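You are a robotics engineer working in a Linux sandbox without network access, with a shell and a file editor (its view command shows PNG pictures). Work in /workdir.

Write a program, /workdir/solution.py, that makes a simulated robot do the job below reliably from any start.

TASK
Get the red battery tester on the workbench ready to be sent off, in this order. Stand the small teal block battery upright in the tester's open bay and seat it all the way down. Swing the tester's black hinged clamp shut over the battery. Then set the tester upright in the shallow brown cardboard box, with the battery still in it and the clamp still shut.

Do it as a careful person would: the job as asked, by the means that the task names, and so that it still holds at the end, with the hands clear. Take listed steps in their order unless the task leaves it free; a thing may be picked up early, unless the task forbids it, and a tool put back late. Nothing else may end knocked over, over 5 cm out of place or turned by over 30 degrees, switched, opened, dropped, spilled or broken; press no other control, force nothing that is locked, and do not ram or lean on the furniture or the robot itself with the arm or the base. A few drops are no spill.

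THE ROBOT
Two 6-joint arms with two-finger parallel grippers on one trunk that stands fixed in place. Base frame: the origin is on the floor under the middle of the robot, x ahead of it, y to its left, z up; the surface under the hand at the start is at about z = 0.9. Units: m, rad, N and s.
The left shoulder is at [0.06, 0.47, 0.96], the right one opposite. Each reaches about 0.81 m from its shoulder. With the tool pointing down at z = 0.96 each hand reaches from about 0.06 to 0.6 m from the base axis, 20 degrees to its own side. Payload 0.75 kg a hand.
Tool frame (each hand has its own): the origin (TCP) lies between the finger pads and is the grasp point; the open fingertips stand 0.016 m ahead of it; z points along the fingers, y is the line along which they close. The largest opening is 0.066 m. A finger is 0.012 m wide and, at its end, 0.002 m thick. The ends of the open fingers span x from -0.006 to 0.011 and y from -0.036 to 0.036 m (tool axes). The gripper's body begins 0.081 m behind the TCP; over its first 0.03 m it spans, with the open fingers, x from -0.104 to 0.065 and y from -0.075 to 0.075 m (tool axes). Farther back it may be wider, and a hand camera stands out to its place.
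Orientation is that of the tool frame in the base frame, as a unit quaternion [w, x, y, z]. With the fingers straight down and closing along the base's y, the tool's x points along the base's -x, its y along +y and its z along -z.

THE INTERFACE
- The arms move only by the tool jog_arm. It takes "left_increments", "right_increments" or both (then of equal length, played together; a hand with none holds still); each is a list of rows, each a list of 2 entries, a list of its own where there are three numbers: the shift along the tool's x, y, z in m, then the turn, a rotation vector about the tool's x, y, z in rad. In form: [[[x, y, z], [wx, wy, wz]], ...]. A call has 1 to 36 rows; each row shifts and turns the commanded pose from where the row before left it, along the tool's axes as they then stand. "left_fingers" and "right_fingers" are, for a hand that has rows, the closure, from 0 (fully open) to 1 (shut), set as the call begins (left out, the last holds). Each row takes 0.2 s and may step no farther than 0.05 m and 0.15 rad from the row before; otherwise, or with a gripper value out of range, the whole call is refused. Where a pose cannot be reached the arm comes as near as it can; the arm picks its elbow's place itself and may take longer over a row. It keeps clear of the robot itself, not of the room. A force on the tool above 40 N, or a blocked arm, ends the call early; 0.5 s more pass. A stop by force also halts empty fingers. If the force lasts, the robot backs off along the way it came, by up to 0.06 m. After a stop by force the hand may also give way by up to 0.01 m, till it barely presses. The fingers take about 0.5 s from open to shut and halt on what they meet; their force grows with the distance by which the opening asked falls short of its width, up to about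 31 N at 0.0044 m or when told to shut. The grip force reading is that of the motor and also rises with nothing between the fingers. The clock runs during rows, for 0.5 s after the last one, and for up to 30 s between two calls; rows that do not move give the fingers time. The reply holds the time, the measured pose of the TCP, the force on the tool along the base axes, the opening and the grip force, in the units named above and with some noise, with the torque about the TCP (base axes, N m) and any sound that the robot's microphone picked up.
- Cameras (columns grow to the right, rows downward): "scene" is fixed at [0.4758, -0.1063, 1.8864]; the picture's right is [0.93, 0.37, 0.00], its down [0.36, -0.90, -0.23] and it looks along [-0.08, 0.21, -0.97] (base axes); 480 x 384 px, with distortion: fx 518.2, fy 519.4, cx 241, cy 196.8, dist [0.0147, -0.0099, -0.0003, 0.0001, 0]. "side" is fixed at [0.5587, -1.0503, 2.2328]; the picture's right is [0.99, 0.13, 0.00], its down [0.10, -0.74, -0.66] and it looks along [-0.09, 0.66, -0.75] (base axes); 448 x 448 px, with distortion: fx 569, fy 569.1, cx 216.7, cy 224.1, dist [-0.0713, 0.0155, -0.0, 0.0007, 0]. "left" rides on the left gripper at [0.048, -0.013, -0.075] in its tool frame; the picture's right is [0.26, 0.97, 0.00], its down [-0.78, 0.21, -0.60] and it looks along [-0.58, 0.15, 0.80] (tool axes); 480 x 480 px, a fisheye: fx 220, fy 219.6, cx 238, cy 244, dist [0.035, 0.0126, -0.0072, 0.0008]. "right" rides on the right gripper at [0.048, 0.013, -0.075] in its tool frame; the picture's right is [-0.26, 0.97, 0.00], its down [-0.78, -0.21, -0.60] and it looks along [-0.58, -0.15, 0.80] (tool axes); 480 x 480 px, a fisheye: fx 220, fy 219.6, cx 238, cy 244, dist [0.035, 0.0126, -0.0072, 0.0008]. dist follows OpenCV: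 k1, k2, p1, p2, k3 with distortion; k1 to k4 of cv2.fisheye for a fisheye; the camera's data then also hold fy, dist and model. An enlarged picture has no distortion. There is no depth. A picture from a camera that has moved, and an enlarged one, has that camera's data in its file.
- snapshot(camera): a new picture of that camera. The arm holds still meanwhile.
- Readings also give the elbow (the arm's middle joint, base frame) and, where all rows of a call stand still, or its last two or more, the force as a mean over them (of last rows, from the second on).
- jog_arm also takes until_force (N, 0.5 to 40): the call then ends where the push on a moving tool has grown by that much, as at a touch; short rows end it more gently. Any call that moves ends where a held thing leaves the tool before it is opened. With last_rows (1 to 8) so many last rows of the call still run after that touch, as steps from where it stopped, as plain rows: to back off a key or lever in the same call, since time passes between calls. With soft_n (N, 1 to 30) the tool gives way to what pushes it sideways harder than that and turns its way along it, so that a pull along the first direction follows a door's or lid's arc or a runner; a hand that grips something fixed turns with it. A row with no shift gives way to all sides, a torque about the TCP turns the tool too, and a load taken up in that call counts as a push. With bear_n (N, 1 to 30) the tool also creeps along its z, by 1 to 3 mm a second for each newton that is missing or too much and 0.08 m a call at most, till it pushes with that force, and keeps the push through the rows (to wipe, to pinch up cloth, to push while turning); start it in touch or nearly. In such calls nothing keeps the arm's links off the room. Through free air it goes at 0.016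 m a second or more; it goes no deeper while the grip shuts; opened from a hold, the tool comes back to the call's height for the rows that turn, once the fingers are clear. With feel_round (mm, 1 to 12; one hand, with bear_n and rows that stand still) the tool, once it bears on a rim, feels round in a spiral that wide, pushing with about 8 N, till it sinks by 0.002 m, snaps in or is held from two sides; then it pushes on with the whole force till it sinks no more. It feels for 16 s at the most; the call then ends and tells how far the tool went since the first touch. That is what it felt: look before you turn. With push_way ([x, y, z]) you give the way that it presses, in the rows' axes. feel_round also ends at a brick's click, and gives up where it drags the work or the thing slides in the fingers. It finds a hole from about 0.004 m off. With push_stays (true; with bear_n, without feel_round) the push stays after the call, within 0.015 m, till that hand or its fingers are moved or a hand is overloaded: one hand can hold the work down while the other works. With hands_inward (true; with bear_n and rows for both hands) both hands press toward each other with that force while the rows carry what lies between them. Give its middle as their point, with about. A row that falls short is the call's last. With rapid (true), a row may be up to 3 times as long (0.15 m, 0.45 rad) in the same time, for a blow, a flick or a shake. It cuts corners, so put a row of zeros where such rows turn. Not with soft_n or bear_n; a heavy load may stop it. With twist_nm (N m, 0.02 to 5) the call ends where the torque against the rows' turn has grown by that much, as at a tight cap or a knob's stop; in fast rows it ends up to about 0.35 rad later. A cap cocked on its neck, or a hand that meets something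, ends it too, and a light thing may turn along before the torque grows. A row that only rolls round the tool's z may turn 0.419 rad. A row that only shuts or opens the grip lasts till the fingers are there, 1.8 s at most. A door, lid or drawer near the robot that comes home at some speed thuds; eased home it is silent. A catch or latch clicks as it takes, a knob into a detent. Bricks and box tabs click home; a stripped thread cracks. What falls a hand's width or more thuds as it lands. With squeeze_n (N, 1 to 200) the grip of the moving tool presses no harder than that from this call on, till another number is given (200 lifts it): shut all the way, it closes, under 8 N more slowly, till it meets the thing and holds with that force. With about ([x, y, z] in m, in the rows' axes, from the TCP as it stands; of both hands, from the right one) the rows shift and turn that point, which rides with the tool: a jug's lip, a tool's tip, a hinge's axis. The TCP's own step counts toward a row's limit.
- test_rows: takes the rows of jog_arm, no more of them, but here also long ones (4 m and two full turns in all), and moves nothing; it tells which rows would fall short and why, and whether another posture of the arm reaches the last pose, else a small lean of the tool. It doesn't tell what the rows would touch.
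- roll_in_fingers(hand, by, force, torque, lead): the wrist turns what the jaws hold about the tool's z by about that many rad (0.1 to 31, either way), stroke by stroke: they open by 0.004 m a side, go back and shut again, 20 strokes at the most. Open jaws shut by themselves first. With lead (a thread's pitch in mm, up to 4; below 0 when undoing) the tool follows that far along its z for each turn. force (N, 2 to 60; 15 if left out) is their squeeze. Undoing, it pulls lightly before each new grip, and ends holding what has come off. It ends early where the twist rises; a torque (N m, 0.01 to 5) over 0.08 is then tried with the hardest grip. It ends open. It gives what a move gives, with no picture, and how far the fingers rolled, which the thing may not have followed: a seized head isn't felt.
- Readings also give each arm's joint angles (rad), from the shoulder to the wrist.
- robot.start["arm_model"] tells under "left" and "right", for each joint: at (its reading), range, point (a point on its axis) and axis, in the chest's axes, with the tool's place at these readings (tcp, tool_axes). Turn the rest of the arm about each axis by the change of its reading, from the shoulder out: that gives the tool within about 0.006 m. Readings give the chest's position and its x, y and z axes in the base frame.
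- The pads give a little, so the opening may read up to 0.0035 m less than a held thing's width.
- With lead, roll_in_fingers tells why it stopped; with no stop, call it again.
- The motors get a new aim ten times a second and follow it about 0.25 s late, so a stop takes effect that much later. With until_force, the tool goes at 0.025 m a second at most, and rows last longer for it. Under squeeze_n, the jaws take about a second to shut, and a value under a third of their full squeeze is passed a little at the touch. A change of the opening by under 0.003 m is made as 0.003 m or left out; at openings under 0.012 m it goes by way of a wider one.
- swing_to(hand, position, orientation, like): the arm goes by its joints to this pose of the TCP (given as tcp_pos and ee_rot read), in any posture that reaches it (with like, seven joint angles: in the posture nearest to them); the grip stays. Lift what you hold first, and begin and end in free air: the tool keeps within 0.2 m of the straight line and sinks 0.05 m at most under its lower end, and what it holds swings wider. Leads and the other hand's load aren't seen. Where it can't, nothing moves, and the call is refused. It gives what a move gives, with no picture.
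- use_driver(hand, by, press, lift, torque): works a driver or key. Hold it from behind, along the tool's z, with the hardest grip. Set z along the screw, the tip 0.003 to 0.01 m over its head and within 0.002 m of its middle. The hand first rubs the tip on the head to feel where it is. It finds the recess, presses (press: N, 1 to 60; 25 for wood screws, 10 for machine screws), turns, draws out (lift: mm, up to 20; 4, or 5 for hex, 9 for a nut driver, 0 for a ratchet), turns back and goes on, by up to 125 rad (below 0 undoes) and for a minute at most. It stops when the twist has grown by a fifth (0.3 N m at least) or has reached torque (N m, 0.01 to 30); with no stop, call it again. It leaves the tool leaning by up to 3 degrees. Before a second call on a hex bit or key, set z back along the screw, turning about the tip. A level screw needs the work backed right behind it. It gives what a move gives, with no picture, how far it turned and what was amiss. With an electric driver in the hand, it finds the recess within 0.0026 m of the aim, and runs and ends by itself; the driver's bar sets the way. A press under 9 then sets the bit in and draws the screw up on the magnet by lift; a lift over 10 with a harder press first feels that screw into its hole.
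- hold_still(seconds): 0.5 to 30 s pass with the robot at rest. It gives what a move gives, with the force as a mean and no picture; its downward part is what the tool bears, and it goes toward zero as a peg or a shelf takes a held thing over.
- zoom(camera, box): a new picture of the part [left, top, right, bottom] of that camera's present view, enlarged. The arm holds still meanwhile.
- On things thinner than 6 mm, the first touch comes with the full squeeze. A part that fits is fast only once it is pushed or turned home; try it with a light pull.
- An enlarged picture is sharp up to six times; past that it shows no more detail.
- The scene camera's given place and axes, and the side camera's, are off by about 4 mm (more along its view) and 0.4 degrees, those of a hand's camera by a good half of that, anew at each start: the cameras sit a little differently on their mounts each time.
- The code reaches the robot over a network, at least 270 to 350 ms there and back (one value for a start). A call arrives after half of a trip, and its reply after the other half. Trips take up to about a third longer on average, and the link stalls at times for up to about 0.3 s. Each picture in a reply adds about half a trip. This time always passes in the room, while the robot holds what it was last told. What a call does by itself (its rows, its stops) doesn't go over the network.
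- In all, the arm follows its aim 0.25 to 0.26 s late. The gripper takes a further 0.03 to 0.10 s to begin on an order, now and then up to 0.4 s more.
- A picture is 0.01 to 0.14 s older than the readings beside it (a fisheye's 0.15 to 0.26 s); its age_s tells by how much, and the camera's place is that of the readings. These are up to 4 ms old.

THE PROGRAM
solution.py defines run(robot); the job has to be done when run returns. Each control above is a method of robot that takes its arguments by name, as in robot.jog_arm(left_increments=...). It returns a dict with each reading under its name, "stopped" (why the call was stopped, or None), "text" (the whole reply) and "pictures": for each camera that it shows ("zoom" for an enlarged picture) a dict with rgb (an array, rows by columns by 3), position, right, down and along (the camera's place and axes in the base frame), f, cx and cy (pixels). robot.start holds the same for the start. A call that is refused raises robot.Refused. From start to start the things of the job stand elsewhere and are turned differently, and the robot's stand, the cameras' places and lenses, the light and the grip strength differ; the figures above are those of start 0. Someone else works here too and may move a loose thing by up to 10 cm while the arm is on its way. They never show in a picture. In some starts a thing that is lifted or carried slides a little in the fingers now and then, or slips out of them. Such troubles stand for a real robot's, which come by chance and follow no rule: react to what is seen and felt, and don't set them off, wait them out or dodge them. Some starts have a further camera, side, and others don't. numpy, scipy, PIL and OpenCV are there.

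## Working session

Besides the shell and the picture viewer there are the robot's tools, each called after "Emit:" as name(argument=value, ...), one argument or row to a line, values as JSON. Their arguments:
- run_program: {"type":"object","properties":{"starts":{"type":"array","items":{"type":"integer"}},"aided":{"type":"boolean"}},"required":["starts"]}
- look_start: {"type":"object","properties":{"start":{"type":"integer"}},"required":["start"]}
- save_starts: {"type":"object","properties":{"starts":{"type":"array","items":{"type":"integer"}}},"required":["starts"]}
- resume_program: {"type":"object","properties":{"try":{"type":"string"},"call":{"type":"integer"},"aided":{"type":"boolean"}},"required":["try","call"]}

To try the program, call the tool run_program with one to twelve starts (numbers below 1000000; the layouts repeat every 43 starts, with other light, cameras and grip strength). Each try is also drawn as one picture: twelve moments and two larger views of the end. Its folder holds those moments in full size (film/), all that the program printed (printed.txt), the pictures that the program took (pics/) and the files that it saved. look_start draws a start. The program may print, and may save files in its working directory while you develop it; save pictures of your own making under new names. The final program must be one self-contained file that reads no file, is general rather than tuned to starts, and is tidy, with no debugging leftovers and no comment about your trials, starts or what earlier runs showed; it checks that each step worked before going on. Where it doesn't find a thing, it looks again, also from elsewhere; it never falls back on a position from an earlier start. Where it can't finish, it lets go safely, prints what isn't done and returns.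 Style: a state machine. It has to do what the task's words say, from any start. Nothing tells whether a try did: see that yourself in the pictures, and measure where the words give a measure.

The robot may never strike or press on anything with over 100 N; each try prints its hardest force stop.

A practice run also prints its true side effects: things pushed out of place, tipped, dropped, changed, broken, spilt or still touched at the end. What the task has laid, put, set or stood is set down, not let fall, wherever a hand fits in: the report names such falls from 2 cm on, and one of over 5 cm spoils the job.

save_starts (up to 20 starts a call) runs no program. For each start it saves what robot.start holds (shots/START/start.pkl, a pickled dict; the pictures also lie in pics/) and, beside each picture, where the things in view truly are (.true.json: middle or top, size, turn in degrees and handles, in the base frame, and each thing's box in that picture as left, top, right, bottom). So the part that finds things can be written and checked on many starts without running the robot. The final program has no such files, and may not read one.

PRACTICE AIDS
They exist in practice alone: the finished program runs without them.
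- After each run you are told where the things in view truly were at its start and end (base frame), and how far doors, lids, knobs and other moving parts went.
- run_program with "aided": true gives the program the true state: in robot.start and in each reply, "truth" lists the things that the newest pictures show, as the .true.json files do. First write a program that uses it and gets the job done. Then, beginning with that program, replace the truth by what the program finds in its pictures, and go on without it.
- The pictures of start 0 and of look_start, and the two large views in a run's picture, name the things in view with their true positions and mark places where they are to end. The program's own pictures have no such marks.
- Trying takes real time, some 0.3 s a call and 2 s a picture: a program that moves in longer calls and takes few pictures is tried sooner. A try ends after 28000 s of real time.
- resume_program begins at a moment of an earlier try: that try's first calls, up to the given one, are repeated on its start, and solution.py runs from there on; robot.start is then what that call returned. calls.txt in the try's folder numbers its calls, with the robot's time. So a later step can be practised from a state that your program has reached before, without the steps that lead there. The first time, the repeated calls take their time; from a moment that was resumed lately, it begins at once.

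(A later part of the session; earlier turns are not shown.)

```bash
cd /workdir; grep -A14 '^== INSPECT' runs/035_start2002/dbg.txt | tail -32 | cut -c1-180; grep -c . runs/035_start2002/dbg.txt; grep '^!!!\|^==' runs/035_start2002/dbg.txt | tail -8 | cut -c1-150; echo;  grep 'marked_way\|^ put\|^== SHIFT' runs/035_start2033/dbg.txt | cut -c1-110 | head -24
```

```text
== INSPECT T(533,228,0.0 y150 l0.0) B(415,213,8.1 y-165 l90.0) cl115 loadedFalse dq[-1 -0 -0 4 2 -3] off[-2 3 0]
   .62 t118 n27 p[509 294 188] e[-1 1 -1] q[-3 3]2 s66 F21 op66/0 t[543 233 39]151/0 a[419 241 8]-164/90 cl115  
   refit_tester #63 0.93 0.93 395 (532,227,-0.0 y151 l0.4)
   clamp_angle 115 0.90
   fit_tester #63 0.91 0.91 437 (532,227,0.0 y151 l0.5)
   clamp_angle 115 0.90
   fit_tester #63 0.91 0.91 437 (532,227,0.0 y151 l0.5)
== DECIDE T(533,227,0.0 y151 l0.0) B(415,213,8.1 y-165 l90.0) cl115 loadedFalse dq[-1 -0 -0 4 2 -3] off[-2 3 -0]
== SHIFT T(533,227,0.0 y151 l0.0) B(415,213,8.1 y-165 l90.0) cl115 loadedFalse dq[-1 -0 -0 4 2 -3] off[-2 3 -0]
 take battery h-90t50
   search_tester #64 0.93 0.93 360 (533,227,0.3 y151 l0.0)
   .65 t131 n36 p[398 278 81] e[-0 0 26] q[-48 -56]81 s248 F5 op50/0 t[543 233 39]151/0 a[419 241 8]-164/90 cl115  
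   .66 t132 n3 p[398 277 56] e[0 0 1] q[-3 -14]9 s258 F9 op50/0 t[543 233 39]151/0 a[419 241 8]-164/90 cl115  
   best_fit #67 0.97 0.90 69 (415,212,6.6 y-164 l90.1)
   .68 t135 n6 p[401 258 34] e[-1 -0 0] q[-6 -12]10 s261 F7 op50/0 t[543 233 39]151/0 a[419 241 8]-164/90 cl115  
--
== INSPECT T(533,227,0.0 y151 l0.0) BNone cl115 loadedTrue dq[-1 0 -0 5 2 -3] off[-2 3 0]
   .119 t212 n8 p[509 293 186] e[1 1 -3] q[39 -12]11 s65 F25 op66/0 t[543 233 39]151/0 a[500 226 54]151/0 cl115  
   refit_tester #120 0.94 0.94 342 (534,225,1.1 y151 l0.4)
   clamp_angle 114 0.91
   fit_tester #120 0.93 0.93 389 (534,225,1.2 y151 l0.4)
   clamp_angle 114 0.91
   fit_tester #120 0.93 0.93 389 (534,225,1.2 y151 l0.4)
   fit_battery #121 0.87 0.62 20 (492,221,32.1 y152 l0.6)
== LET_GO T(534,227,0.0 y151 l0.0) BNone cl115 loadedTrue dq[-1 0 -0 5 2 -3] off[-3 3 -0]
== SURVEY T(534,227,0.0 y151 l0.0) BNone cl115 loadedTrue dq[-1 0 -0 5 2 -3] off[-3 3 -0]
   .122 t219 n23 p[364 261 285] e[-1 -0 5] q[-6 -1]7 s52 F22 op66/0 t[543 233 39]151/0 a[500 226 54]151/0 cl115  
   .124 t222 n8 p[364 263 280] e[-1 2 -0] q[23 -9]7 s71 F20 op66/0 t[543 233 39]151/0 a[500 226 54]151/0 cl115  
   search_tester #126 0.94 0.94 318 (533,227,0.2 y151 l0.1)
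   search_tester #127 0.79 0.79 291 (540,251,-0.1 y149 l0.3)
   search_tester #123 0.88 0.88 272 (531,227,1.6 y150 l1.0)
424
== LET_GO T(533,226,0.0 y151 l0.0) BNone cl115 loadedTrue dq[-1 -0 -0 4 2 -3] off[-4 0 -0]
== SURVEY T(533,226,0.0 y151 l0.0) BNone cl115 loadedTrue dq[-1 -0 -0 4 2 -3] off[-4 0 -0]
== LET_GO T(534,228,0.0 y151 l0.0) BNone cl115 loadedTrue dq[-1 -0 -0 4 2 -3] off[-4 -0 -0]
== SURVEY T(534,228,0.0 y151 l0.0) BNone cl115 loadedTrue dq[-1 -0 -0 4 2 -3] off[-4 -0 -0]
== LET_GO T(533,228,0.0 y151 l0.0) BNone cl115 loadedTrue dq[-1 -0 -0 4 2 -3] off[-4 -0 -1]
== SURVEY T(533,228,0.0 y151 l0.0) BNone cl115 loadedTrue dq[-1 -0 -0 4 2 -3] off[-4 -0 -1]
== LET_GO T(533,228,0.0 y151 l0.0) BNone cl115 loadedTrue dq[-1 -0 -0 4 2 -3] off[-4 -0 0]
== WITHDRAW T(533,228,0.0 y151 l0.0) BNone cl115 loadedTrue dq[-1 -0 -0 4 2 -3] off[-4 -0 0]

   marked_way_round (442,241,4.9 y117 l0.6) 0.88
== SHIFT T(635,188,0.0 y143 l0.0) B(442,241,0.0 y117 l0.0) cl115 loadedFalse dq[-0 -0 -0 1 1 1] off[0 0 0]
 put (436,249,8.1 y165 l90.0)
   marked_way_round (437,250,7.9 y165 l90.0) 1.06
== SHIFT T(635,188,0.0 y143 l0.0) B(437,250,8.1 y165 l90.0) cl115 loadedFalse dq[-0 -0 -0 1 1 1] off[0 0 -4]
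 put (437,250,49.3 y180 l180.0)
   marked_way_round (439,251,48.8 y180 l179.8) 0.00
   marked_way_round (438,250,50.3 y1 l179.4) 0.00
   marked_way_round (440,251,45.9 y-177 l179.2) 0.09
== SHIFT T(635,188,0.0 y143 l0.0) B(440,251,44.5 y-177 l180.0) cl115 loadedFalse dq[-0 -0 -0 1 1 1] off[0 0 -4
 put (485,338,0.0 y135 l0.0)
   marked_way_round (443,245,52.1 y2 l180.0) 0.00
   marked_way_round (444,245,46.9 y-180 l178.8) 0.66
   marked_way_round (447,245,49.1 y-178 l179.9) 0.27
   marked_way_round (445,246,51.9 y1 l180.0) 0.00
   marked_way_round (447,245,49.1 y-180 l179.4) 0.40
   marked_way_round (446,246,50.5 y-180 l179.5) 0.00
   marked_way_round (445,244,51.9 y1 l178.4) 0.00
   marked_way_round (447,246,48.3 y-179 l180.0) 0.27
   marked_way_round (446,245,50.5 y-176 l179.5) 0.15
   marked_way_round (446,244,5.1 y-179 l0.6) 0.26
   marked_way_round (447,245,49.2 y180 l179.4) 0.27
== SHIFT T(492,335,0.0 y136 l0.0) B(446,244,0.0 y-179 l0.0) cl115 loadedFalse dq[-0 0 -0 1 1 1] off[5 -6 0]
 put (476,184,0.0 y165 l0.0)
```

```bash
cd /workdir; ls; ls dev runs | head -120; cat mk.sh; wc -l src/*
```

```text
__pycache__
dev
mk.sh
mont.py
pics
runs
shots
solution.py
src
start0
tab.py
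dev:
D.pkl
a6.py
b1.py
b2.py
b3.py
b4.py
b5.py
b6.py
base.py
cal1.py
cal2.py
cal3.py
cal4.py
cal5.py
cal6.py
carry.py
cb.txt
common.py
ct.txt
dbg.py
e1.py
e2.py
e3.py
e4.py
e5.py
e6.py
ed.py
ends.py
final_v1.py
fit.py
force_clamp.py
force_drop.py
force_head.py
force_pinch.py
force_resume.py
g1.py
j1.py
j2.py
l1.py
l2.py
ln.sh
m1.py
moves.py
p1.py
p2.py
p3.py
p4.py
p5.py
sight.py
sum.py
t1.py
t10.py
t11.py
t13.py
t14.py
t15.py
t16.py
t17.py
t18.py
t2.py
t3.py
t4.py
t5.py
t6.py
t7.py
t8.py
t9.py
tr.sh
tri.py
v10.py
v11.py
v12.py
v13.py
v14.py
v15.py
v16.py
v17.py
v18.py
v19.py
v2.py
v20.py
v21.py
v22.py
v23.py
v24.py
v25.py
v26.py
v27.py
v3.py
v4.py
v5.py
v6.py
v7.py
v8.py
v9.py

runs:
004_start0
005_start0
005_start3
006_start0
007_start3
008_start5
008_start6
009_start14
009_start21
009_start3
010_start3
011_start14
011_start3
012_start3
013_start0
013_start1
013_start2
013_start4
013_start5
013_start6
014_start0
014_start1
#!/bin/sh
cd /workdir
if [ "$1" = final ]; then cat src/[a-e]_*.py > solution.py; else cat src/[a-e]_*.py dev/dbg.py ${1:+dev/force_$1.py} > solution.py; fi
python3 -m py_compile solution.py && echo built
   179 src/a_geom.py
   632 src/b_pic.py
   257 src/c_arm.py
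   438 src/d_plan.py
   561 src/e_job.py
  2067 total
```

```bash
cd /workdir; cat src/e_job.py
```

```text
# ---------------------------------------------------------------- the job

LIGHT_GRIP, FULL_GRIP = 4, 200


class State(enum.Enum):
    CLEAR_RIGHT_ARM = enum.auto()
    SURVEY = enum.auto()
    INSPECT = enum.auto()
    DECIDE = enum.auto()
    SHIFT = enum.auto()
    OPEN_CLAMP = enum.auto()
    TAKE_BATTERY = enum.auto()
    SEAT_BATTERY = enum.auto()
    SHUT_CLAMP = enum.auto()
    TAKE_TESTER = enum.auto()
    BOX_TESTER = enum.auto()
    LET_GO = enum.auto()
    WITHDRAW = enum.auto()
    END = enum.auto()


class Load:
    """The thing in the fingers: how it was gripped, where it stood and its pose between the pads."""

    def __init__(self, name, way, origin, tool):
        self.name, self.way, self.origin, self.tries = name, way, origin, 0
        held, planned = inverse(tool) @ origin, inverse(way.poses[-1])
        self.held = pose(rot(np.cross(held[:3, :3] @ planned[1, :3], EYE[1]))) @ held
        self.held[1, 3] = planned[1, 3]
        self.first = self.held.copy()

    @property
    def slide(self):
        """How far a corner of it has moved between the pads since it was gripped."""
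        points = corners(BATTERY if self.name == "battery" else CASE)
        return np.linalg.norm(apply(self.held, points) - apply(self.first, points), axis=1).max()

    @property
    def stance(self):
        """Its pose between the pads once it stands; a tester that hangs askew turns back as it is set down."""
        if self.name == "battery":
            return self.held
        axes = self.first[:3, :3]
        return pose(axes, TIP - axes @ apply(inverse(self.held), TIP))


class Job:
    """The state machine. Each state is the method of its name and returns the next state."""

    MOST_TROUBLES = 12
    MOST_SHIFTS = 6

    def __init__(self, robot):
        self.robot, self.hand, self.scene = robot, Hand(robot), Scene()
        self.planner = Planner(self.hand, self.scene)
        self.previous = self.overview = self.load = self.plan = self.boxed = None
        self.troubles, self.shifts = [], 0

    def run(self):
        state = State.CLEAR_RIGHT_ARM
        while state is not State.END:
            try:
                self.previous, state = state, getattr(self, state.name.lower())()
            except Exception as trouble:
                self.troubles.append(str(trouble))
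                print(f"{state.name}: {trouble}")
                hopeless = state is State.WITHDRAW or len(self.troubles) > self.MOST_TROUBLES + 4
                state = State.END if hopeless else State.LET_GO
        print("Not done: " + "; ".join(self.left_to_do()) if self.left_to_do() else "Done.")

    def left_to_do(self):
        steps = (("seating the battery in the bay", self.scene.loaded), ("shutting the clamp", self.scene.shut),
                 ("setting the tester in the box", self.boxed))
        return [step for step, done in steps if not done]

    # ------------------------------------------------------------ states

    def clear_right_arm(self):
        """The left hand does the work, so the right one waits in front of its own shoulder."""
        spot = self.hand.reach.shoulder * [1, -1, 1] + [0.23, 0, 0.21]
        if np.linalg.norm(spot - self.robot.start["right_tcp_pos"]) > 0.08:
            self.robot.swing_to(hand="right", position=spot.tolist(), orientation=[0, 0, 1, 0],
                                like=list(self.robot.start["right_joint angles"]))
        return State.SURVEY

    def survey(self):
        """Finds the tester, the box, the battery and whatever else stands about."""
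        hand, scene = self.hand, self.scene
        wide = []
        for turn in (1.3, 0.5):
            self.travel(self.lookout(len(self.troubles), turn), WIDEST)
            wide.append(hand.look())
        fixed = [self.snapshot(camera) for camera in ("scene", "side") if camera in self.robot.start["pictures"]]
        fits = [search_tester(picture, scene.clamp, scene.loaded) for picture in fixed + wide]
        fit = max(filter(None, fits), key=lambda found: found.share * min(found.count, 120), default=None)
        if fit is None or fit.share < 0.4:
            raise Trouble("the tester was not found")
        scene.tester, scene.battery = self.upright(fit.pose), None
        hand.calibration.begin_stay()
        self.face_tester()
        fit = self.inspect_here()
        if fits[0] is not None and fits[0].share > 0.7 and gap_between(fits[0].pose, scene.tester)[0] < 0.03:
            self.note_tester(fit, fits[0].pose)
        wide = [*map(hand.update_place, wide), hand.look()]
        self.face(self.planner.box_views, self.planner.facing(search_box(fixed[0], wide)[0][:3, 3]))
        wide.append(hand.look())
        self.overview = fixed[0]
        scene.box, score = search_box(self.overview, wide)
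        if score < 0.2:
            raise Trouble("the box was not found")
        scene.tester = self.upright(scene.tester)
        if not scene.loaded:
            self.find_battery(battery_spots(fixed[:1] + wide))
            wide.append(hand.look())
        self.find_others(fixed[:1] + wide)
        self.note_boxed()
        return State.DECIDE

    def inspect(self):
        """Looks at the tester to check that the last step has had its effect."""
        scene = self.scene
        self.face_tester()
        self.inspect_here()
        self.note_boxed()
        if not scene.loaded and scene.battery is None:
            raise Trouble("the battery is not seated in the bay")
        if self.previous is State.OPEN_CLAMP and scene.barred:
            raise Trouble("the clamp has not opened")
        if self.previous is State.SHUT_CLAMP and not scene.shut:
            raise Trouble("the clamp has not shut")
        if self.previous is State.BOX_TESTER and not self.boxed:
            raise Trouble("the tester is not in the box")
        return State.DECIDE

    def decide(self):
        """Chooses the next step, and first turns or shifts a thing that stands awkwardly for the arm."""
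        scene, planner = self.scene, self.planner
        if not self.left_to_do():
            return State.WITHDRAW
        if not scene.battery_on_tester and self.plan_shift("tester", planner.shifting_grips(), planner.tester_steps()):
            return State.SHIFT
        if scene.barred:
            return State.OPEN_CLAMP
        if scene.loaded:
            return State.TAKE_TESTER if scene.shut else State.SHUT_CLAMP
        if lean_of(scene.battery) > 45 * DEG:
            on_its_head = lean_of(scene.battery) > 135 * DEG
            lying = BATTERY_RESTS[1] if on_its_head else levelled(pose(scene.battery[:3, :3]), 0.0)
            if self.plan_shift("battery", planner.battery_grips, planner.raising_steps(), lying):
                return State.SHIFT
        if self.plan_shift("battery", planner.battery_grips, planner.battery_steps()):
            return State.SHIFT
        return State.TAKE_BATTERY

    def shift(self):
        name, grip, place = self.plan
        self.take(name, grip)
        self.put(place)
        self.shifts += 1
        if name == "tester":
            return State.INSPECT
        self.find_battery([place[:2, 3]])
        return State.DECIDE

    def open_clamp(self):
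        """Opens a clamp that has been knocked shut over the empty bay."""
        hand, scene = self.hand, self.scene
        way = self.choose(clamp_pulls(scene.clamp), scene.tester, scene.solids("tester"))
        self.reach_round("tester", way)
        hand.squeeze(LIGHT_GRIP)
        hand.move(*(scene.tester @ way.poses[3:-1]), step=6 * MM)
        scene.clamp = CLAMP_OPEN
        self.release(way.opening)
        return State.INSPECT

    def take_battery(self):
        self.plan = self.choose(self.planner.insertions, self.scene.tester, self.scene.solids("tester", "battery"),
                                self.planner.taking_costs())
        self.take("battery", self.plan.take)
        return State.SEAT_BATTERY

    def seat_battery(self):
        """Steers the battery over the bay by what the hand's camera shows of both, and lowers it home."""
        hand, scene, load = self.hand, self.scene, self.load

        def way():
            return insertion_way(inverse(load.held), load.way.width)

        def steer(height, within):
            for _ in range(4):
                target = shifted(scene.tester @ way().poses[2], height * UP)
                if hand.is_at(target, within, 5 * MM):
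                    return True
                hand.settle(target, within, 3, 5 * MM)
                self.see_both(0.015)
            return hand.is_at(shifted(scene.tester @ way().poses[2], height * UP), 2 * within, 7 * MM)

        self.glance_at_tester()
        self.carry(scene.tester @ way().poses[0] @ load.held)
        self.see_both(0.03)
        for _ in range(3):
            if steer(30 * MM, 3 * MM) and steer(20 * MM, 1.5 * MM):
                if self.lower(scene.tester @ way().poses[2]) < 7 * MM:
                    self.release(way().opening)
                    scene.battery, scene.loaded = None, True
                    return State.INSPECT
                hand.move(shifted(hand.pose, 0.016 * UP), step=0.01)
                self.see_both(0.015)
        raise Trouble("the battery does not go down into the bay")

    def shut_clamp(self):
        hand, scene = self.hand, self.scene
        way = self.choose(self.planner.pushes, scene.tester, scene.solids("tester"))
        self.travel(scene.tester @ way.poses[0], way.opening)
        self.see_tester(0.03)
        hand.settle(scene.tester @ way.poses[1], 2.5 * MM)
        for part in (way.poses[2:4], way.poses[4:6], way.poses[6:-1]):
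            hand.move(*(scene.tester @ part), step=5 * MM)
        hand.move(shifted(scene.tester @ way.poses[-1], 0.015 * UP))
        scene.clamp, self.shifts = 0.0, 0
        return State.INSPECT

    def take_tester(self):
        self.take("tester", self.choose(self.planner.shut_grips, self.scene.tester, self.scene.solids("tester"),
                                        self.planner.boxing_costs()))
        if self.load.slide > 8 * MM:
            raise Trouble("the tester has slid in the fingers")
        return State.BOX_TESTER

    def box_tester(self):
        """Carries the tester over the box, makes sure that the box is still there and sets it down."""
        for _ in range(4):
            place, cost = self.planner.resting_place(self.load.way)
            if cost >= HOPELESS:
                raise Trouble("no place in the box is within reach")
            self.carry(shifted(place, CARRY * UP))
            if not self.box_has_moved():
                self.see_load()
                self.put(place)
                return State.INSPECT
        raise Trouble("the box is not seen at rest")

    def let_go(self):
        """After trouble: sets down what is still held, right there if there is room or else where it came from."""
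        hand, scene, load = self.hand, self.scene, self.load
        if load is not None and self.holding():
            load.tries += 1
            below = self.upright(hand.pose @ load.stance)
            room = clearance(below, skin_of(scene.shape(load.name)), scene.solids(load.name))[0]
            if load.tries < 3 and (load.name == "battery" or room < 6 * MM or not on_bench(*below[:2, 3], 0.08)):
                hand.move(shifted(hand.pose, 0.015 * UP), step=0.01)
                self.put(load.origin)
            elif load.tries < 4:
                self.lower(below @ inverse(load.stance))
        if self.load is not None or self.holding():
            self.release(load.way.opening if load else 0.04)
        else:
            self.draw_back()
        return State.SURVEY if len(self.troubles) < self.MOST_TROUBLES else State.WITHDRAW

    def withdraw(self):
        self.travel(self.lookout(), WIDEST)
        return State.END

    # ------------------------------------------------------------ choosing

    def choose(self, ways, frame, solids, extra=0.0):
        way, cost = self.planner.best(ways, frame, solids, extra + self.whim(ways))
        if cost >= HOPELESS:
            raise Trouble("no way to do the step from here")
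        return way

    def whim(self, ways):
        """Small costs that change with each trouble, so that a step is not tried the same way again."""
        count = len(self.troubles)
        return np.random.default_rng(count).random(len(ways)) * min(count, 3)

    def plan_shift(self, name, grips, steps, rest=HERE):
        """Plans a shift if it eases these steps; where nothing can be done, the margins are narrowed once."""
        planner = self.planner
        cost = planner.outlook(name, steps, getattr(self.scene, name))
        found = self.shifts < self.MOST_SHIFTS and cost > 6 and planner.shift(name, grips, steps, rest, cost - 3)
        if found:
            self.plan = (name, *found)
        elif cost >= HOPELESS and planner.least_gap:
            planner.least_gap, planner.least_room = 0.0, 5 * MM
            raise Trouble(f"the {name} is hard to get at")
        return bool(found)

    def lookout(self, number=0, turn=0.5):
        """One of a few poses high over the bench's front edge, with the camera turned so far to the left."""
        bearing = (-0.85, -0.6, -1.05)[number % 3]
        return pose(tool_axes(bearing + turn, 0.2), self.hand.reach.shoulder + rot_z(bearing) @ [0.37, 0, 0.22])

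    # ------------------------------------------------------------ seeing

    def snapshot(self, camera):
        return Picture(self.robot.snapshot(camera=camera)["pictures"][camera])

    def upright(self, T):
        return flat_pose(*T[:2, 3], yaw_of(T), self.scene.floor_under(T))

    def face(self, ways, frame):
        way = self.planner.best(ways, frame, self.scene.solids(), self.whim(ways))[0]
        self.travel(frame @ way.poses[0], WIDEST)

    def see_tester(self, may_move, picture=None, clamp_known=True):
        """Measures the standing tester with the hand's camera, and the hand's lean by it."""
        scene = self.scene
        picture = picture or self.hand.look(skin_of(scene.shape("tester", scene.tester)))
        state = (scene.clamp if clamp_known else None, scene.loaded)
        fit = refit_tester(picture, scene.tester, *state)
        if fit.share < 0.6:
            fit = max(filter(None, (fit, search_tester(picture, *state))), key=lambda found: found.share)
        if not clamp_known and fit.count:
            fit = self.see_clamp(fit)
        if fit.share < 0.5 or fit.count < 50 or lean_of(fit.pose) > 10 * DEG:
            raise Trouble("the tester is not seen standing where it was")
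        distance, angle = gap_between(self.upright(fit.pose), scene.tester)
        if distance > 0.022 or angle > 6 * DEG:
            self.hand.calibration.begin_stay()
        self.note_tester(fit)
        if distance > may_move or angle > may_move / 0.1:
            raise Trouble("the tester has moved")
        return fit

    def glance_at_tester(self):
        """Checks from afar, before the hand sets out, that the tester has not been moved."""
        scene = self.scene
        for look in (functools.partial(self.snapshot, "scene"), self.hand.look):
            fit = search_tester(look(), scene.clamp, scene.loaded)
            if fit is not None and fit.share > 0.6 and fit.count > 80:
                if gap_between(self.upright(fit.pose), scene.tester)[0] > 0.035:
                    raise Trouble("the tester has been moved")
                return

    def note_tester(self, fit, anchor=None):
        hand = self.hand
        hand.calibration.note(hand.reading, hand.mount @ fit.seen, self.scene.floor_under(fit.pose), anchor)
        hand.update_place(fit.picture)
        self.scene.tester = self.upright(fit.pose)

    def see_clamp(self, fit):
        """Measures the clamp's angle, and the tester better with the clamp's help."""
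        scene = self.scene
        for _ in range(2):
            angle, black = clamp_angle(fit.picture, fit.seen)
            rest = 0.0 if angle < 15 * DEG else CLAMP_OPEN if angle > 108 * DEG else angle
            fit = fit_tester(fit.picture, fit.pose, rest, scene.loaded)
        if black < 0.45:
            raise Trouble("the clamp is not seen well")
        scene.clamp = rest if abs(angle - rest) < 10 * DEG else angle
        return fit

    def face_tester(self):
        self.face(self.planner.shut_views if self.scene.shut else self.planner.open_views, self.scene.tester)

    def inspect_here(self):
        """Measures the clamp's angle and whether the battery stands on the floor of the bay."""
        scene = self.scene
        sweep = [apply(clamp_frame(angle), corners(CLAMP_TAB)) for angle in (0, 1, CLAMP_OPEN)]
        picture = self.hand.look(apply(scene.tester, np.vstack([corners(CASE)] + sweep)))
        fit = self.see_tester(0.06, picture, clamp_known=False)
        points = battery_showing(inverse(fit.seen)[:3, 3], scene.clamp)
        if len(points) > 15:
            teal = picture.sample(picture.teal.astype(float), picture.project(apply(fit.seen, points)))
            scene.loaded = bool(teal.mean() > 0.15)
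        if scene.loaded and scene.shut:
            scene.loaded = not battery_sticks_out(picture, fit.seen)
        elif scene.loaded:
            close = self.hand.look(apply(scene.tester, corners(grown(BATTERY, 12 * MM) + SEAT)))
            scene.loaded = battery_is_seated(close, inverse(close.place) @ scene.tester, scene.clamp)
        return fit

    def find_others(self, pictures):
        """Finds what else stands about; what crowds the work is also looked at from above."""
        scene = self.scene
        scene.others = []
        known = scene.solids()
        scene.others = find_obstacles(pictures, known, scene.box)
        work = [T for T in (scene.tester, scene.battery) if T is not None]
        near = [solid for solid in scene.others if clearance(work, np.zeros((1, 3)), [solid], 0.2).min() < 0.13]
        if near:
            T, cuboid = max(near, key=lambda solid: np.prod(solid[1][1]))
            self.face(self.planner.top_views, self.planner.facing(T[:3, 3] + cuboid[1] * UP))
            scene.others = find_obstacles(pictures + [self.hand.look()], known, scene.box)

    def box_has_moved(self):
        """Looks at the box again, and notes a new place for it unless the survey's picture shows it there too."""
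        box, score = search_box(self.snapshot("scene"), last=self.scene.box)
        gaps = [gap_between(box, T) for T in (self.scene.box, search_box(self.overview, last=box)[0])]
        moved = score > 0.15 and all(distance > 0.03 or angle > 6 * DEG for distance, angle in gaps)
        if moved:
            self.scene.box = box
        return moved

    def note_boxed(self):
        self.boxed = self.scene.in_box(apply(self.scene.tester, corners(CASE)), -3 * MM)

    def find_battery(self, spots):
        """Looks closely at these places until the battery is found and its plus side told."""
        scene = self.scene
        for spot in list(spots)[:3]:
            scene.battery = flat_pose(*spot, 0)
            frame = self.planner.facing(np.array([*spot, BENCH + 0.02]))
            sightings = []
            for turn in (0, 1, -1):
                self.face(self.planner.battery_views, frame @ pose(rot_z(turn)))
                picture = self.hand.look(apply(frame, corners(block(-40, 40, -40, 40, -20, 30))))
                fit = search_battery(picture, spot, scene.floors_near(frame))
                if fit.worth < 0.7:
                    break
                found, lead = marked_way_round(fit)
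                sightings.append((lead + 3 * fit.worth, self.at_rest(found)))
                scene.battery = max(sightings, key=lambda sighting: sighting[0])[1]
                if lead > 0.4:
                    break
            if sightings:
                return
        scene.battery = None
        raise Trouble("the battery was not found")

    def at_rest(self, T):
        """The pose in which the battery rests flat on what is under it, unless it plainly doesn't."""
        flat = min((levelled(T, BENCH + floor) for floor in self.scene.floors_near(T)),
                   key=lambda rest: gap_between(rest, T)[0])
        distance, angle = gap_between(flat, T)
        return flat if distance < 0.018 and angle < 16 * DEG else T

    def see_battery(self, may_move):
        """Measures the resting battery with the hand's camera, and the hand's height by it."""
        hand, scene = self.hand, self.scene
        picture = hand.look(apply(scene.battery, corners(grown(BATTERY, 10 * MM))))
        nudges = sorted(itertools.product((0, -12, 12), (0, -12, 12), [0]), key=np.linalg.norm)
        fit = best_fit((fit_battery(picture, shifted(scene.battery, np.array(nudge) * MM)) for nudge in nudges), 0.9)
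        if fit.worth < 0.65 or gap_between(fit.pose, scene.battery)[0] > may_move:
            raise Trouble("the battery is not seen where it was")
        scene.battery = self.at_rest(fit.pose)
        hand.calibration.rise += (apply(scene.battery, BATTERY.mean(0)) - apply(fit.pose, BATTERY.mean(0)))[2]

    def see_load(self):
        """Measures how the thing sits in the fingers."""
        hand, scene, load = self.hand, self.scene, self.load
        if not self.holding() or abs(hand.opening - load.way.width) > 5 * MM:
            raise Trouble(f"the {load.name} has slipped out of the fingers")
        guess = hand.pose @ load.held
        if load.name == "tester":
            pictures = (hand.look(apply(guess, corners(grown(CASE, margin)))) for margin in (0.0, 0.025))
            fit = best_fit((fit_tester(picture, T, scene.clamp, scene.loaded)
                            for picture in pictures for T in slides(guess, hand.pose)), 0.72)
        else:
            picture = hand.look(apply(guess, corners(grown(BATTERY, 5 * MM))))
            fit = fit_held_battery(picture, guess, hand.pose)
        if fit.worth < (0.3 if load.name == "tester" else 0.62):
            raise Trouble(f"the {load.name} does not sit right in the fingers")
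        load.held = inverse(hand.pose) @ fit.pose

    def see_both(self, may_move):
        """Measures the held battery and the tester from the same place."""
        self.see_load()
        picture = self.hand.look(apply(self.scene.tester, corners(CASE)))
        picture.cover(apply(inverse(self.hand.mount) @ self.load.held, corners(grown(BATTERY, 2 * MM))))
        self.see_tester(may_move, picture)

    # ------------------------------------------------------------ moving

    def holding(self):
        return self.hand.opening > 2 * MM and self.hand.reply["left_finger_force"] > 8

    def travel(self, goal, opening):
        """Takes the empty hand to the goal."""
        points = gripper_points(round(max(self.hand.opening, opening), 3))
        self.hand.move(*self.planner.route(goal, points, self.scene.solids() + [BENCH_TOP]), opening=opening)

    def carry(self, place, looks=2):
        """Takes the load to the place; once raised it is looked at, and the way chosen anew if it has slid."""
        hand, load = self.hand, self.load
        goal = place @ inverse(load.stance)
        skin = skin_of(self.scene.shape(load.name, load.held))
        points = np.vstack([gripper_points(round(hand.opening, 3)), skin])
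        bench = shifted(BENCH_TOP[0], -12 * MM * UP), BENCH_TOP[1]
        for T in self.planner.route(goal, points, self.scene.solids(load.name) + [bench], 25 if load.way.deep else 120):
            rise = T[2, 3] - hand.pose[2, 3]
            if gap_between(hand.pose, T)[0] > 4 * MM:
                hand.move(T, step=0.02)
                hand.settle(shifted(T, max(hand.pose[2, 3] - T[2, 3], 0) * UP), 3 * MM, 2)
            if looks and rise > 0.035:
                held = load.held
                self.see_load()
                if abs(apply(load.held @ inverse(held), skin) - skin).max() > 6 * MM:
                    self.carry(place, looks - 1)
                    return

    def reach_round(self, name, way):
        """Steers the open fingers by sight through the first three poses of the way."""
        hand, scene = self.hand, self.scene
        see = self.see_tester if name == "tester" else self.see_battery
        self.glance_at_tester()
        self.travel(getattr(scene, name) @ way.poses[0], way.opening)
        for T, may_move in zip(way.poses[1:], (0.03, 0.01)):
            see(may_move)
            arrived = hand.settle(getattr(scene, name) @ T)
        if not arrived:
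            raise Trouble(f"the fingers did not get round the {name}")

    def take(self, name, way):
        """Grips the thing and lifts it a little."""
        hand = self.hand
        self.reach_round(name, way)
        if way.on_collar:
            hand.move(shifted(hand.pose, -4 * MM * UP), step=3 * MM)
        hand.squeeze(FULL_GRIP)
        if name == "tester" and hand.opening > way.width + 5 * MM:
            hand.grip(way.opening)
            hand.settle(backed(hand.pose, 3.5 * MM), MM)
            hand.squeeze(FULL_GRIP)
        if name == "tester":
            hand.calibration.begin_stay()
        self.load = Load(name, way, getattr(self.scene, name), hand.pose)
        self.see_load()
        hand.settle(shifted(hand.pose, LIFT * UP), 2 * MM, 3)
        self.see_load()

    def put(self, place):
        """Carries the load over the place, sets it down and lets go."""
        load = self.load
        self.carry(shifted(place, LIFT * UP))
        with contextlib.suppress(Trouble):
            self.see_load()
        if self.lower(place @ inverse(load.stance)) > 0.025:
            raise Trouble(f"something is under the {load.name}")
        setattr(self.scene, load.name, place)
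        self.release(load.way.opening)

    def lower(self, target):
        """Lowers the hand towards the target in steps until the load bears; gives how far above it that was."""
        hand, stalls = self.hand, 0
        while True:
            before = hand.pose
            height = before[2, 3] - target[2, 3]
            if stalls > (height > 2 * MM) or height < -0.025:
                return height
            axes = target if height > 8 * MM and not stalls else before
            hand.move(pose(axes[:3, :3], [*target[:2, 3], before[2, 3] - 4 * MM]), step=3 * MM)
            stalls = stalls + 1 if before[2, 3] - hand.pose[2, 3] < MM else 0

    def release(self, opening):
        self.load = None
        self.hand.grip(opening)
        self.draw_back()

    def draw_back(self):
        if clearance(self.hand.pose, gripper_points(WIDEST), self.scene.solids() + [BENCH_TOP])[0] < 0.03:
            self.hand.move(self.planner.retreat(), step=0.01)


def run(robot):
    Job(robot).run()
```

```bash
cd /workdir; cat dev/dbg.py; echo ------; cat dev/force_head.py; echo -----; cat dev/force_resume.py; ls runs/035_*; tail -60 runs/035_start2002/printed.txt | cut -c1-220
```

```text
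import pickle,builtins,time,traceback
np.set_printoptions(precision=4,suppress=True,linewidth=200)
_F=open('dbg.txt','w')
def dprint(*a): builtins.print(*a,file=_F,flush=True)
GOAL=[HERE];LOG=[];J=[None];TR={}
def truth(r): return {t['name']+('_top' if 'top' in t else ''):t for t in r.get('truth',[])}
def nm(w):
    if w is None:return '--'
    T=w.poses[-1];return f"h{np.arctan2(-T[0,1],T[1,1])/DEG:.0f}t{np.arctan2(-T[2,0],-T[2,2])/DEG:.0f}"+'P'*int(w.width==24*MM)+'W'*int(0<w.width<5*MM)
def pl(T):return 'None' if T is None else f"({T[0,3]*1e3:.0f},{T[1,3]*1e3:.0f},{T[2,3]*1e3-900:.1f} y{yaw_of(T)/DEG:.0f} l{lean_of(T)/DEG:.1f})"
def v(a,k=1,n=0):return '['+' '.join(f"{x*k:.{n}f}" for x in a)+']'
class Proxy:
    def __init__(s,r): s.r=r;s.start=r.start;s.Refused=r.Refused;s.n=0
    def __getattr__(s,k):
        def f(**kw):
            r=getattr(s.r,k)(**kw);s.n+=1;TR.update(truth(r))
            if k in('jog_arm','swing_to'):
                H=J[0].hand;old=H.reply;H.reply=r;M=H.reading;P=H.pose;H.reply=old
                extra=[l for l in r['text'].split('\n') if not l.startswith(('left_','right_','chest','clock','stops so far','head pan')) and 'joints allow' not in l];o=''
                tr=truth(r)
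                for q in('battery tester','block battery'):
                    if q in tr:o+=f" {q[-6]}{v(np.array(tr[q]['centre'])-[0,0,.9],1e3)}{tr[q]['yaw']:.0f}/{tr[q]['tilt']}"
                if 'battery tester contact clamp' in tr:o+=f" cl{tr['battery tester contact clamp']['now']:.0f}"
                dprint(f"   .{s.n} t{r['clock']:.0f} n{len(kw.get('left_increments',[]))} p{v(P[:3,3]-[0,0,.9],1e3)} e{v(P[:3,3]-GOAL[0][:3,3],1e3)} q{v((H.reach.joints(M)[0]-H.reach.joints(H.aim)[0])[1:3],1e3)}{abs(H.reach.joints(M)[0]-H.reach.joints(H.aim)[0])[3:].max()*1e3:.0f} s{H.reach.joints(M)[1]*1e3:.0f} F{np.linalg.norm(r['left_contact_force']):.0f} op{r['left_opening']*1e3:.0f}/{r['left_finger_force']:.0f}{o}",r['stopped'] or '',extra or '')
            else: s.last=(s.n,list(r['pictures'].values())[0])
            return r
        return f
_pi=Picture.__init__
def _pinit(s,d):
    _pi(s,d);s.data=d;s.n=J[0].robot.n if J[0] else 0
Picture.__init__=_pinit
def snap(p):return dict(n=p.n,pic={k:x for k,x in p.data.items()},place=p.place.copy(),clear=np.packbits(p.clear),on_hand=p.on_hand,truth=dict(TR))
def wrapf(name,show,keep=None):
    f=globals()[name]
    def g(*a,**k):
        r=f(*a,**k)
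        if sys._getframe(1).f_code.co_name not in('fits','refit_tester','<genexpr>','<listcomp>','search_tester','search_battery') or name.startswith('search'):
            dprint('  ',name,show(r,*a));LOG.append((name,keep(r,*a) if keep else None))
        return r
    globals()[name]=g
import sys
print=lambda *a:(builtins.print(*a) if a[0].startswith(("Done","Not done")) else None)
_sf=lambda r,p,*a:'None' if r is None else f"#{r.picture.n} {r.worth:.2f} {r.share:.2f} {r.count} {pl(r.pose)}"
_kf=lambda r,p,*a:dict(p=snap(r.picture if r else p),seen=r and r.seen,share=r and r.share,args=a,mount=J[0].hand.mount,opening=J[0].hand.opening)
for _n in('fit_held_battery','best_fit','refit_tester','fit_tester','fit_battery','search_tester','search_battery'):wrapf(_n,_sf,_kf)
wrapf('clamp_angle',lambda r,*a:f"{r[0]/DEG:.0f} {r[1]:.2f}",lambda r,p,seen:dict(p=snap(p),seen=seen,r=r))
wrapf('marked_way_round',lambda r,*a:f"{pl(r[0])} {r[1]:.2f}")
wrapf('search_box',lambda r,*a:f"{pl(r[0])} {r[1]:.2f}",lambda r,p0,ps=():dict(ps=[snap(p) for p in [p0,*ps]],r=r))
wrapf('find_obstacles',lambda r,*a:' '.join(v([*T[:2,3],*c[1]],1e3) for T,c in r if T[1,3]>-.1),lambda r,ps,known,box:dict(ps=[snap(p) for p in ps],r=r,known=known,box=box))
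def wrapm(cls,name,before=None,after=None):
    f=getattr(cls,name)
    def g(s,*a,**k):
        if before:dprint(before(s,*a))
        try:r=f(s,*a,**k)
        except Exception as t:
            if before and name.upper() in State.__members__:dprint('!!!',t if isinstance(t,Trouble) else 'CRASH '+repr(t)+' '+traceback.format_exc()[-600:].replace('\n','|'))
            raise
        if after:dprint(after(s,r,*a))
        return r
    setattr(cls,name,g)
for _s in State:
    if _s.name!='END':wrapm(Job,_s.name.lower(),lambda s,n=_s.name:f"== {n} T{pl(s.scene.tester)} B{pl(s.scene.battery)} cl{s.scene.clamp/DEG:.0f} loaded{s.scene.loaded} dq{v(s.hand.calibration.errors[:6],1/DEG)} off{v([*s.hand.calibration.errors[6:],s.hand.calibration.rise],1e3)}")
wrapm(Job,'take',lambda s,n,w:f" take {n} {nm(w)}")
wrapm(Job,'put',lambda s,p:f" put {pl(p)}")
wrapm(Job,'lower',lambda s,p,*a:f" lower {pl(p)}")
wrapm(Job,'choose',None,lambda s,r,*a:f" choose {nm(r)}")
wrapm(Job,'see_load',None,lambda s,r,*a:f"   tip in load {v(apply(inverse(s.load.held),TIP),1e3,1)} turn {v(rot_vector((s.load.way.poses[-1]@s.load.held)[:3,:3]),1/DEG)}")
wrapm(Job,'see_both',None,lambda s,r,*a:f"   foot in bay {pl(shifted(inverse(s.scene.tester)@s.hand.pose@s.load.held,-SEAT+[0,0,.9]))}")
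_mv=Hand.move
def _move(s,*t,**k):
    GOAL[0]=t[-1];return _mv(s,*t,**k)
Hand.move=_move
def run(robot):
    J[0]=Job(Proxy(robot))
    try:J[0].run()
    except Exception:
        dprint(traceback.format_exc());raise
    finally:pickle.dump(LOG,open('log.pkl','wb'))
------

_d=Job.decide
def _d2(s):
    n=getattr(s,'forced',0)
    if n<2:
        rest=BATTERY_RESTS[1] if n==0 else pose(rot([np.pi,0,0]),(0,0,.0493))
        f=s.planner.shift('battery',s.planner.battery_grips,[],rest,40)
        if f:
            s.forced=n+1;s.plan=('battery',*f);dprint('!!! FORCED turn');return State.SHIFT
    return _d(s)
Job.decide=_d2
-----

_run=run
def run(robot):
    st=pickle.load(open('/workdir/shots/1010/start.pkl','rb'))
    r=dict(robot.start);r['arm_model']=st['arm_model']
    r['pictures']={c:robot.snapshot(camera=c)['pictures'][c] for c in st['pictures']}
    class R:
        start=r;Refused=robot.Refused
        def __getattr__(s,k):return getattr(robot,k)
    _run(R())
runs/035_start2002:
calls.txt
dbg.txt
film
film.png
log.pkl
pics
printed.txt
solution.py

runs/035_start2033:
calls.txt
dbg.txt
film
film.png
log.pkl
pics
printed.txt
solution.py
Not done: shutting the clamp; setting the tester in the box
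```

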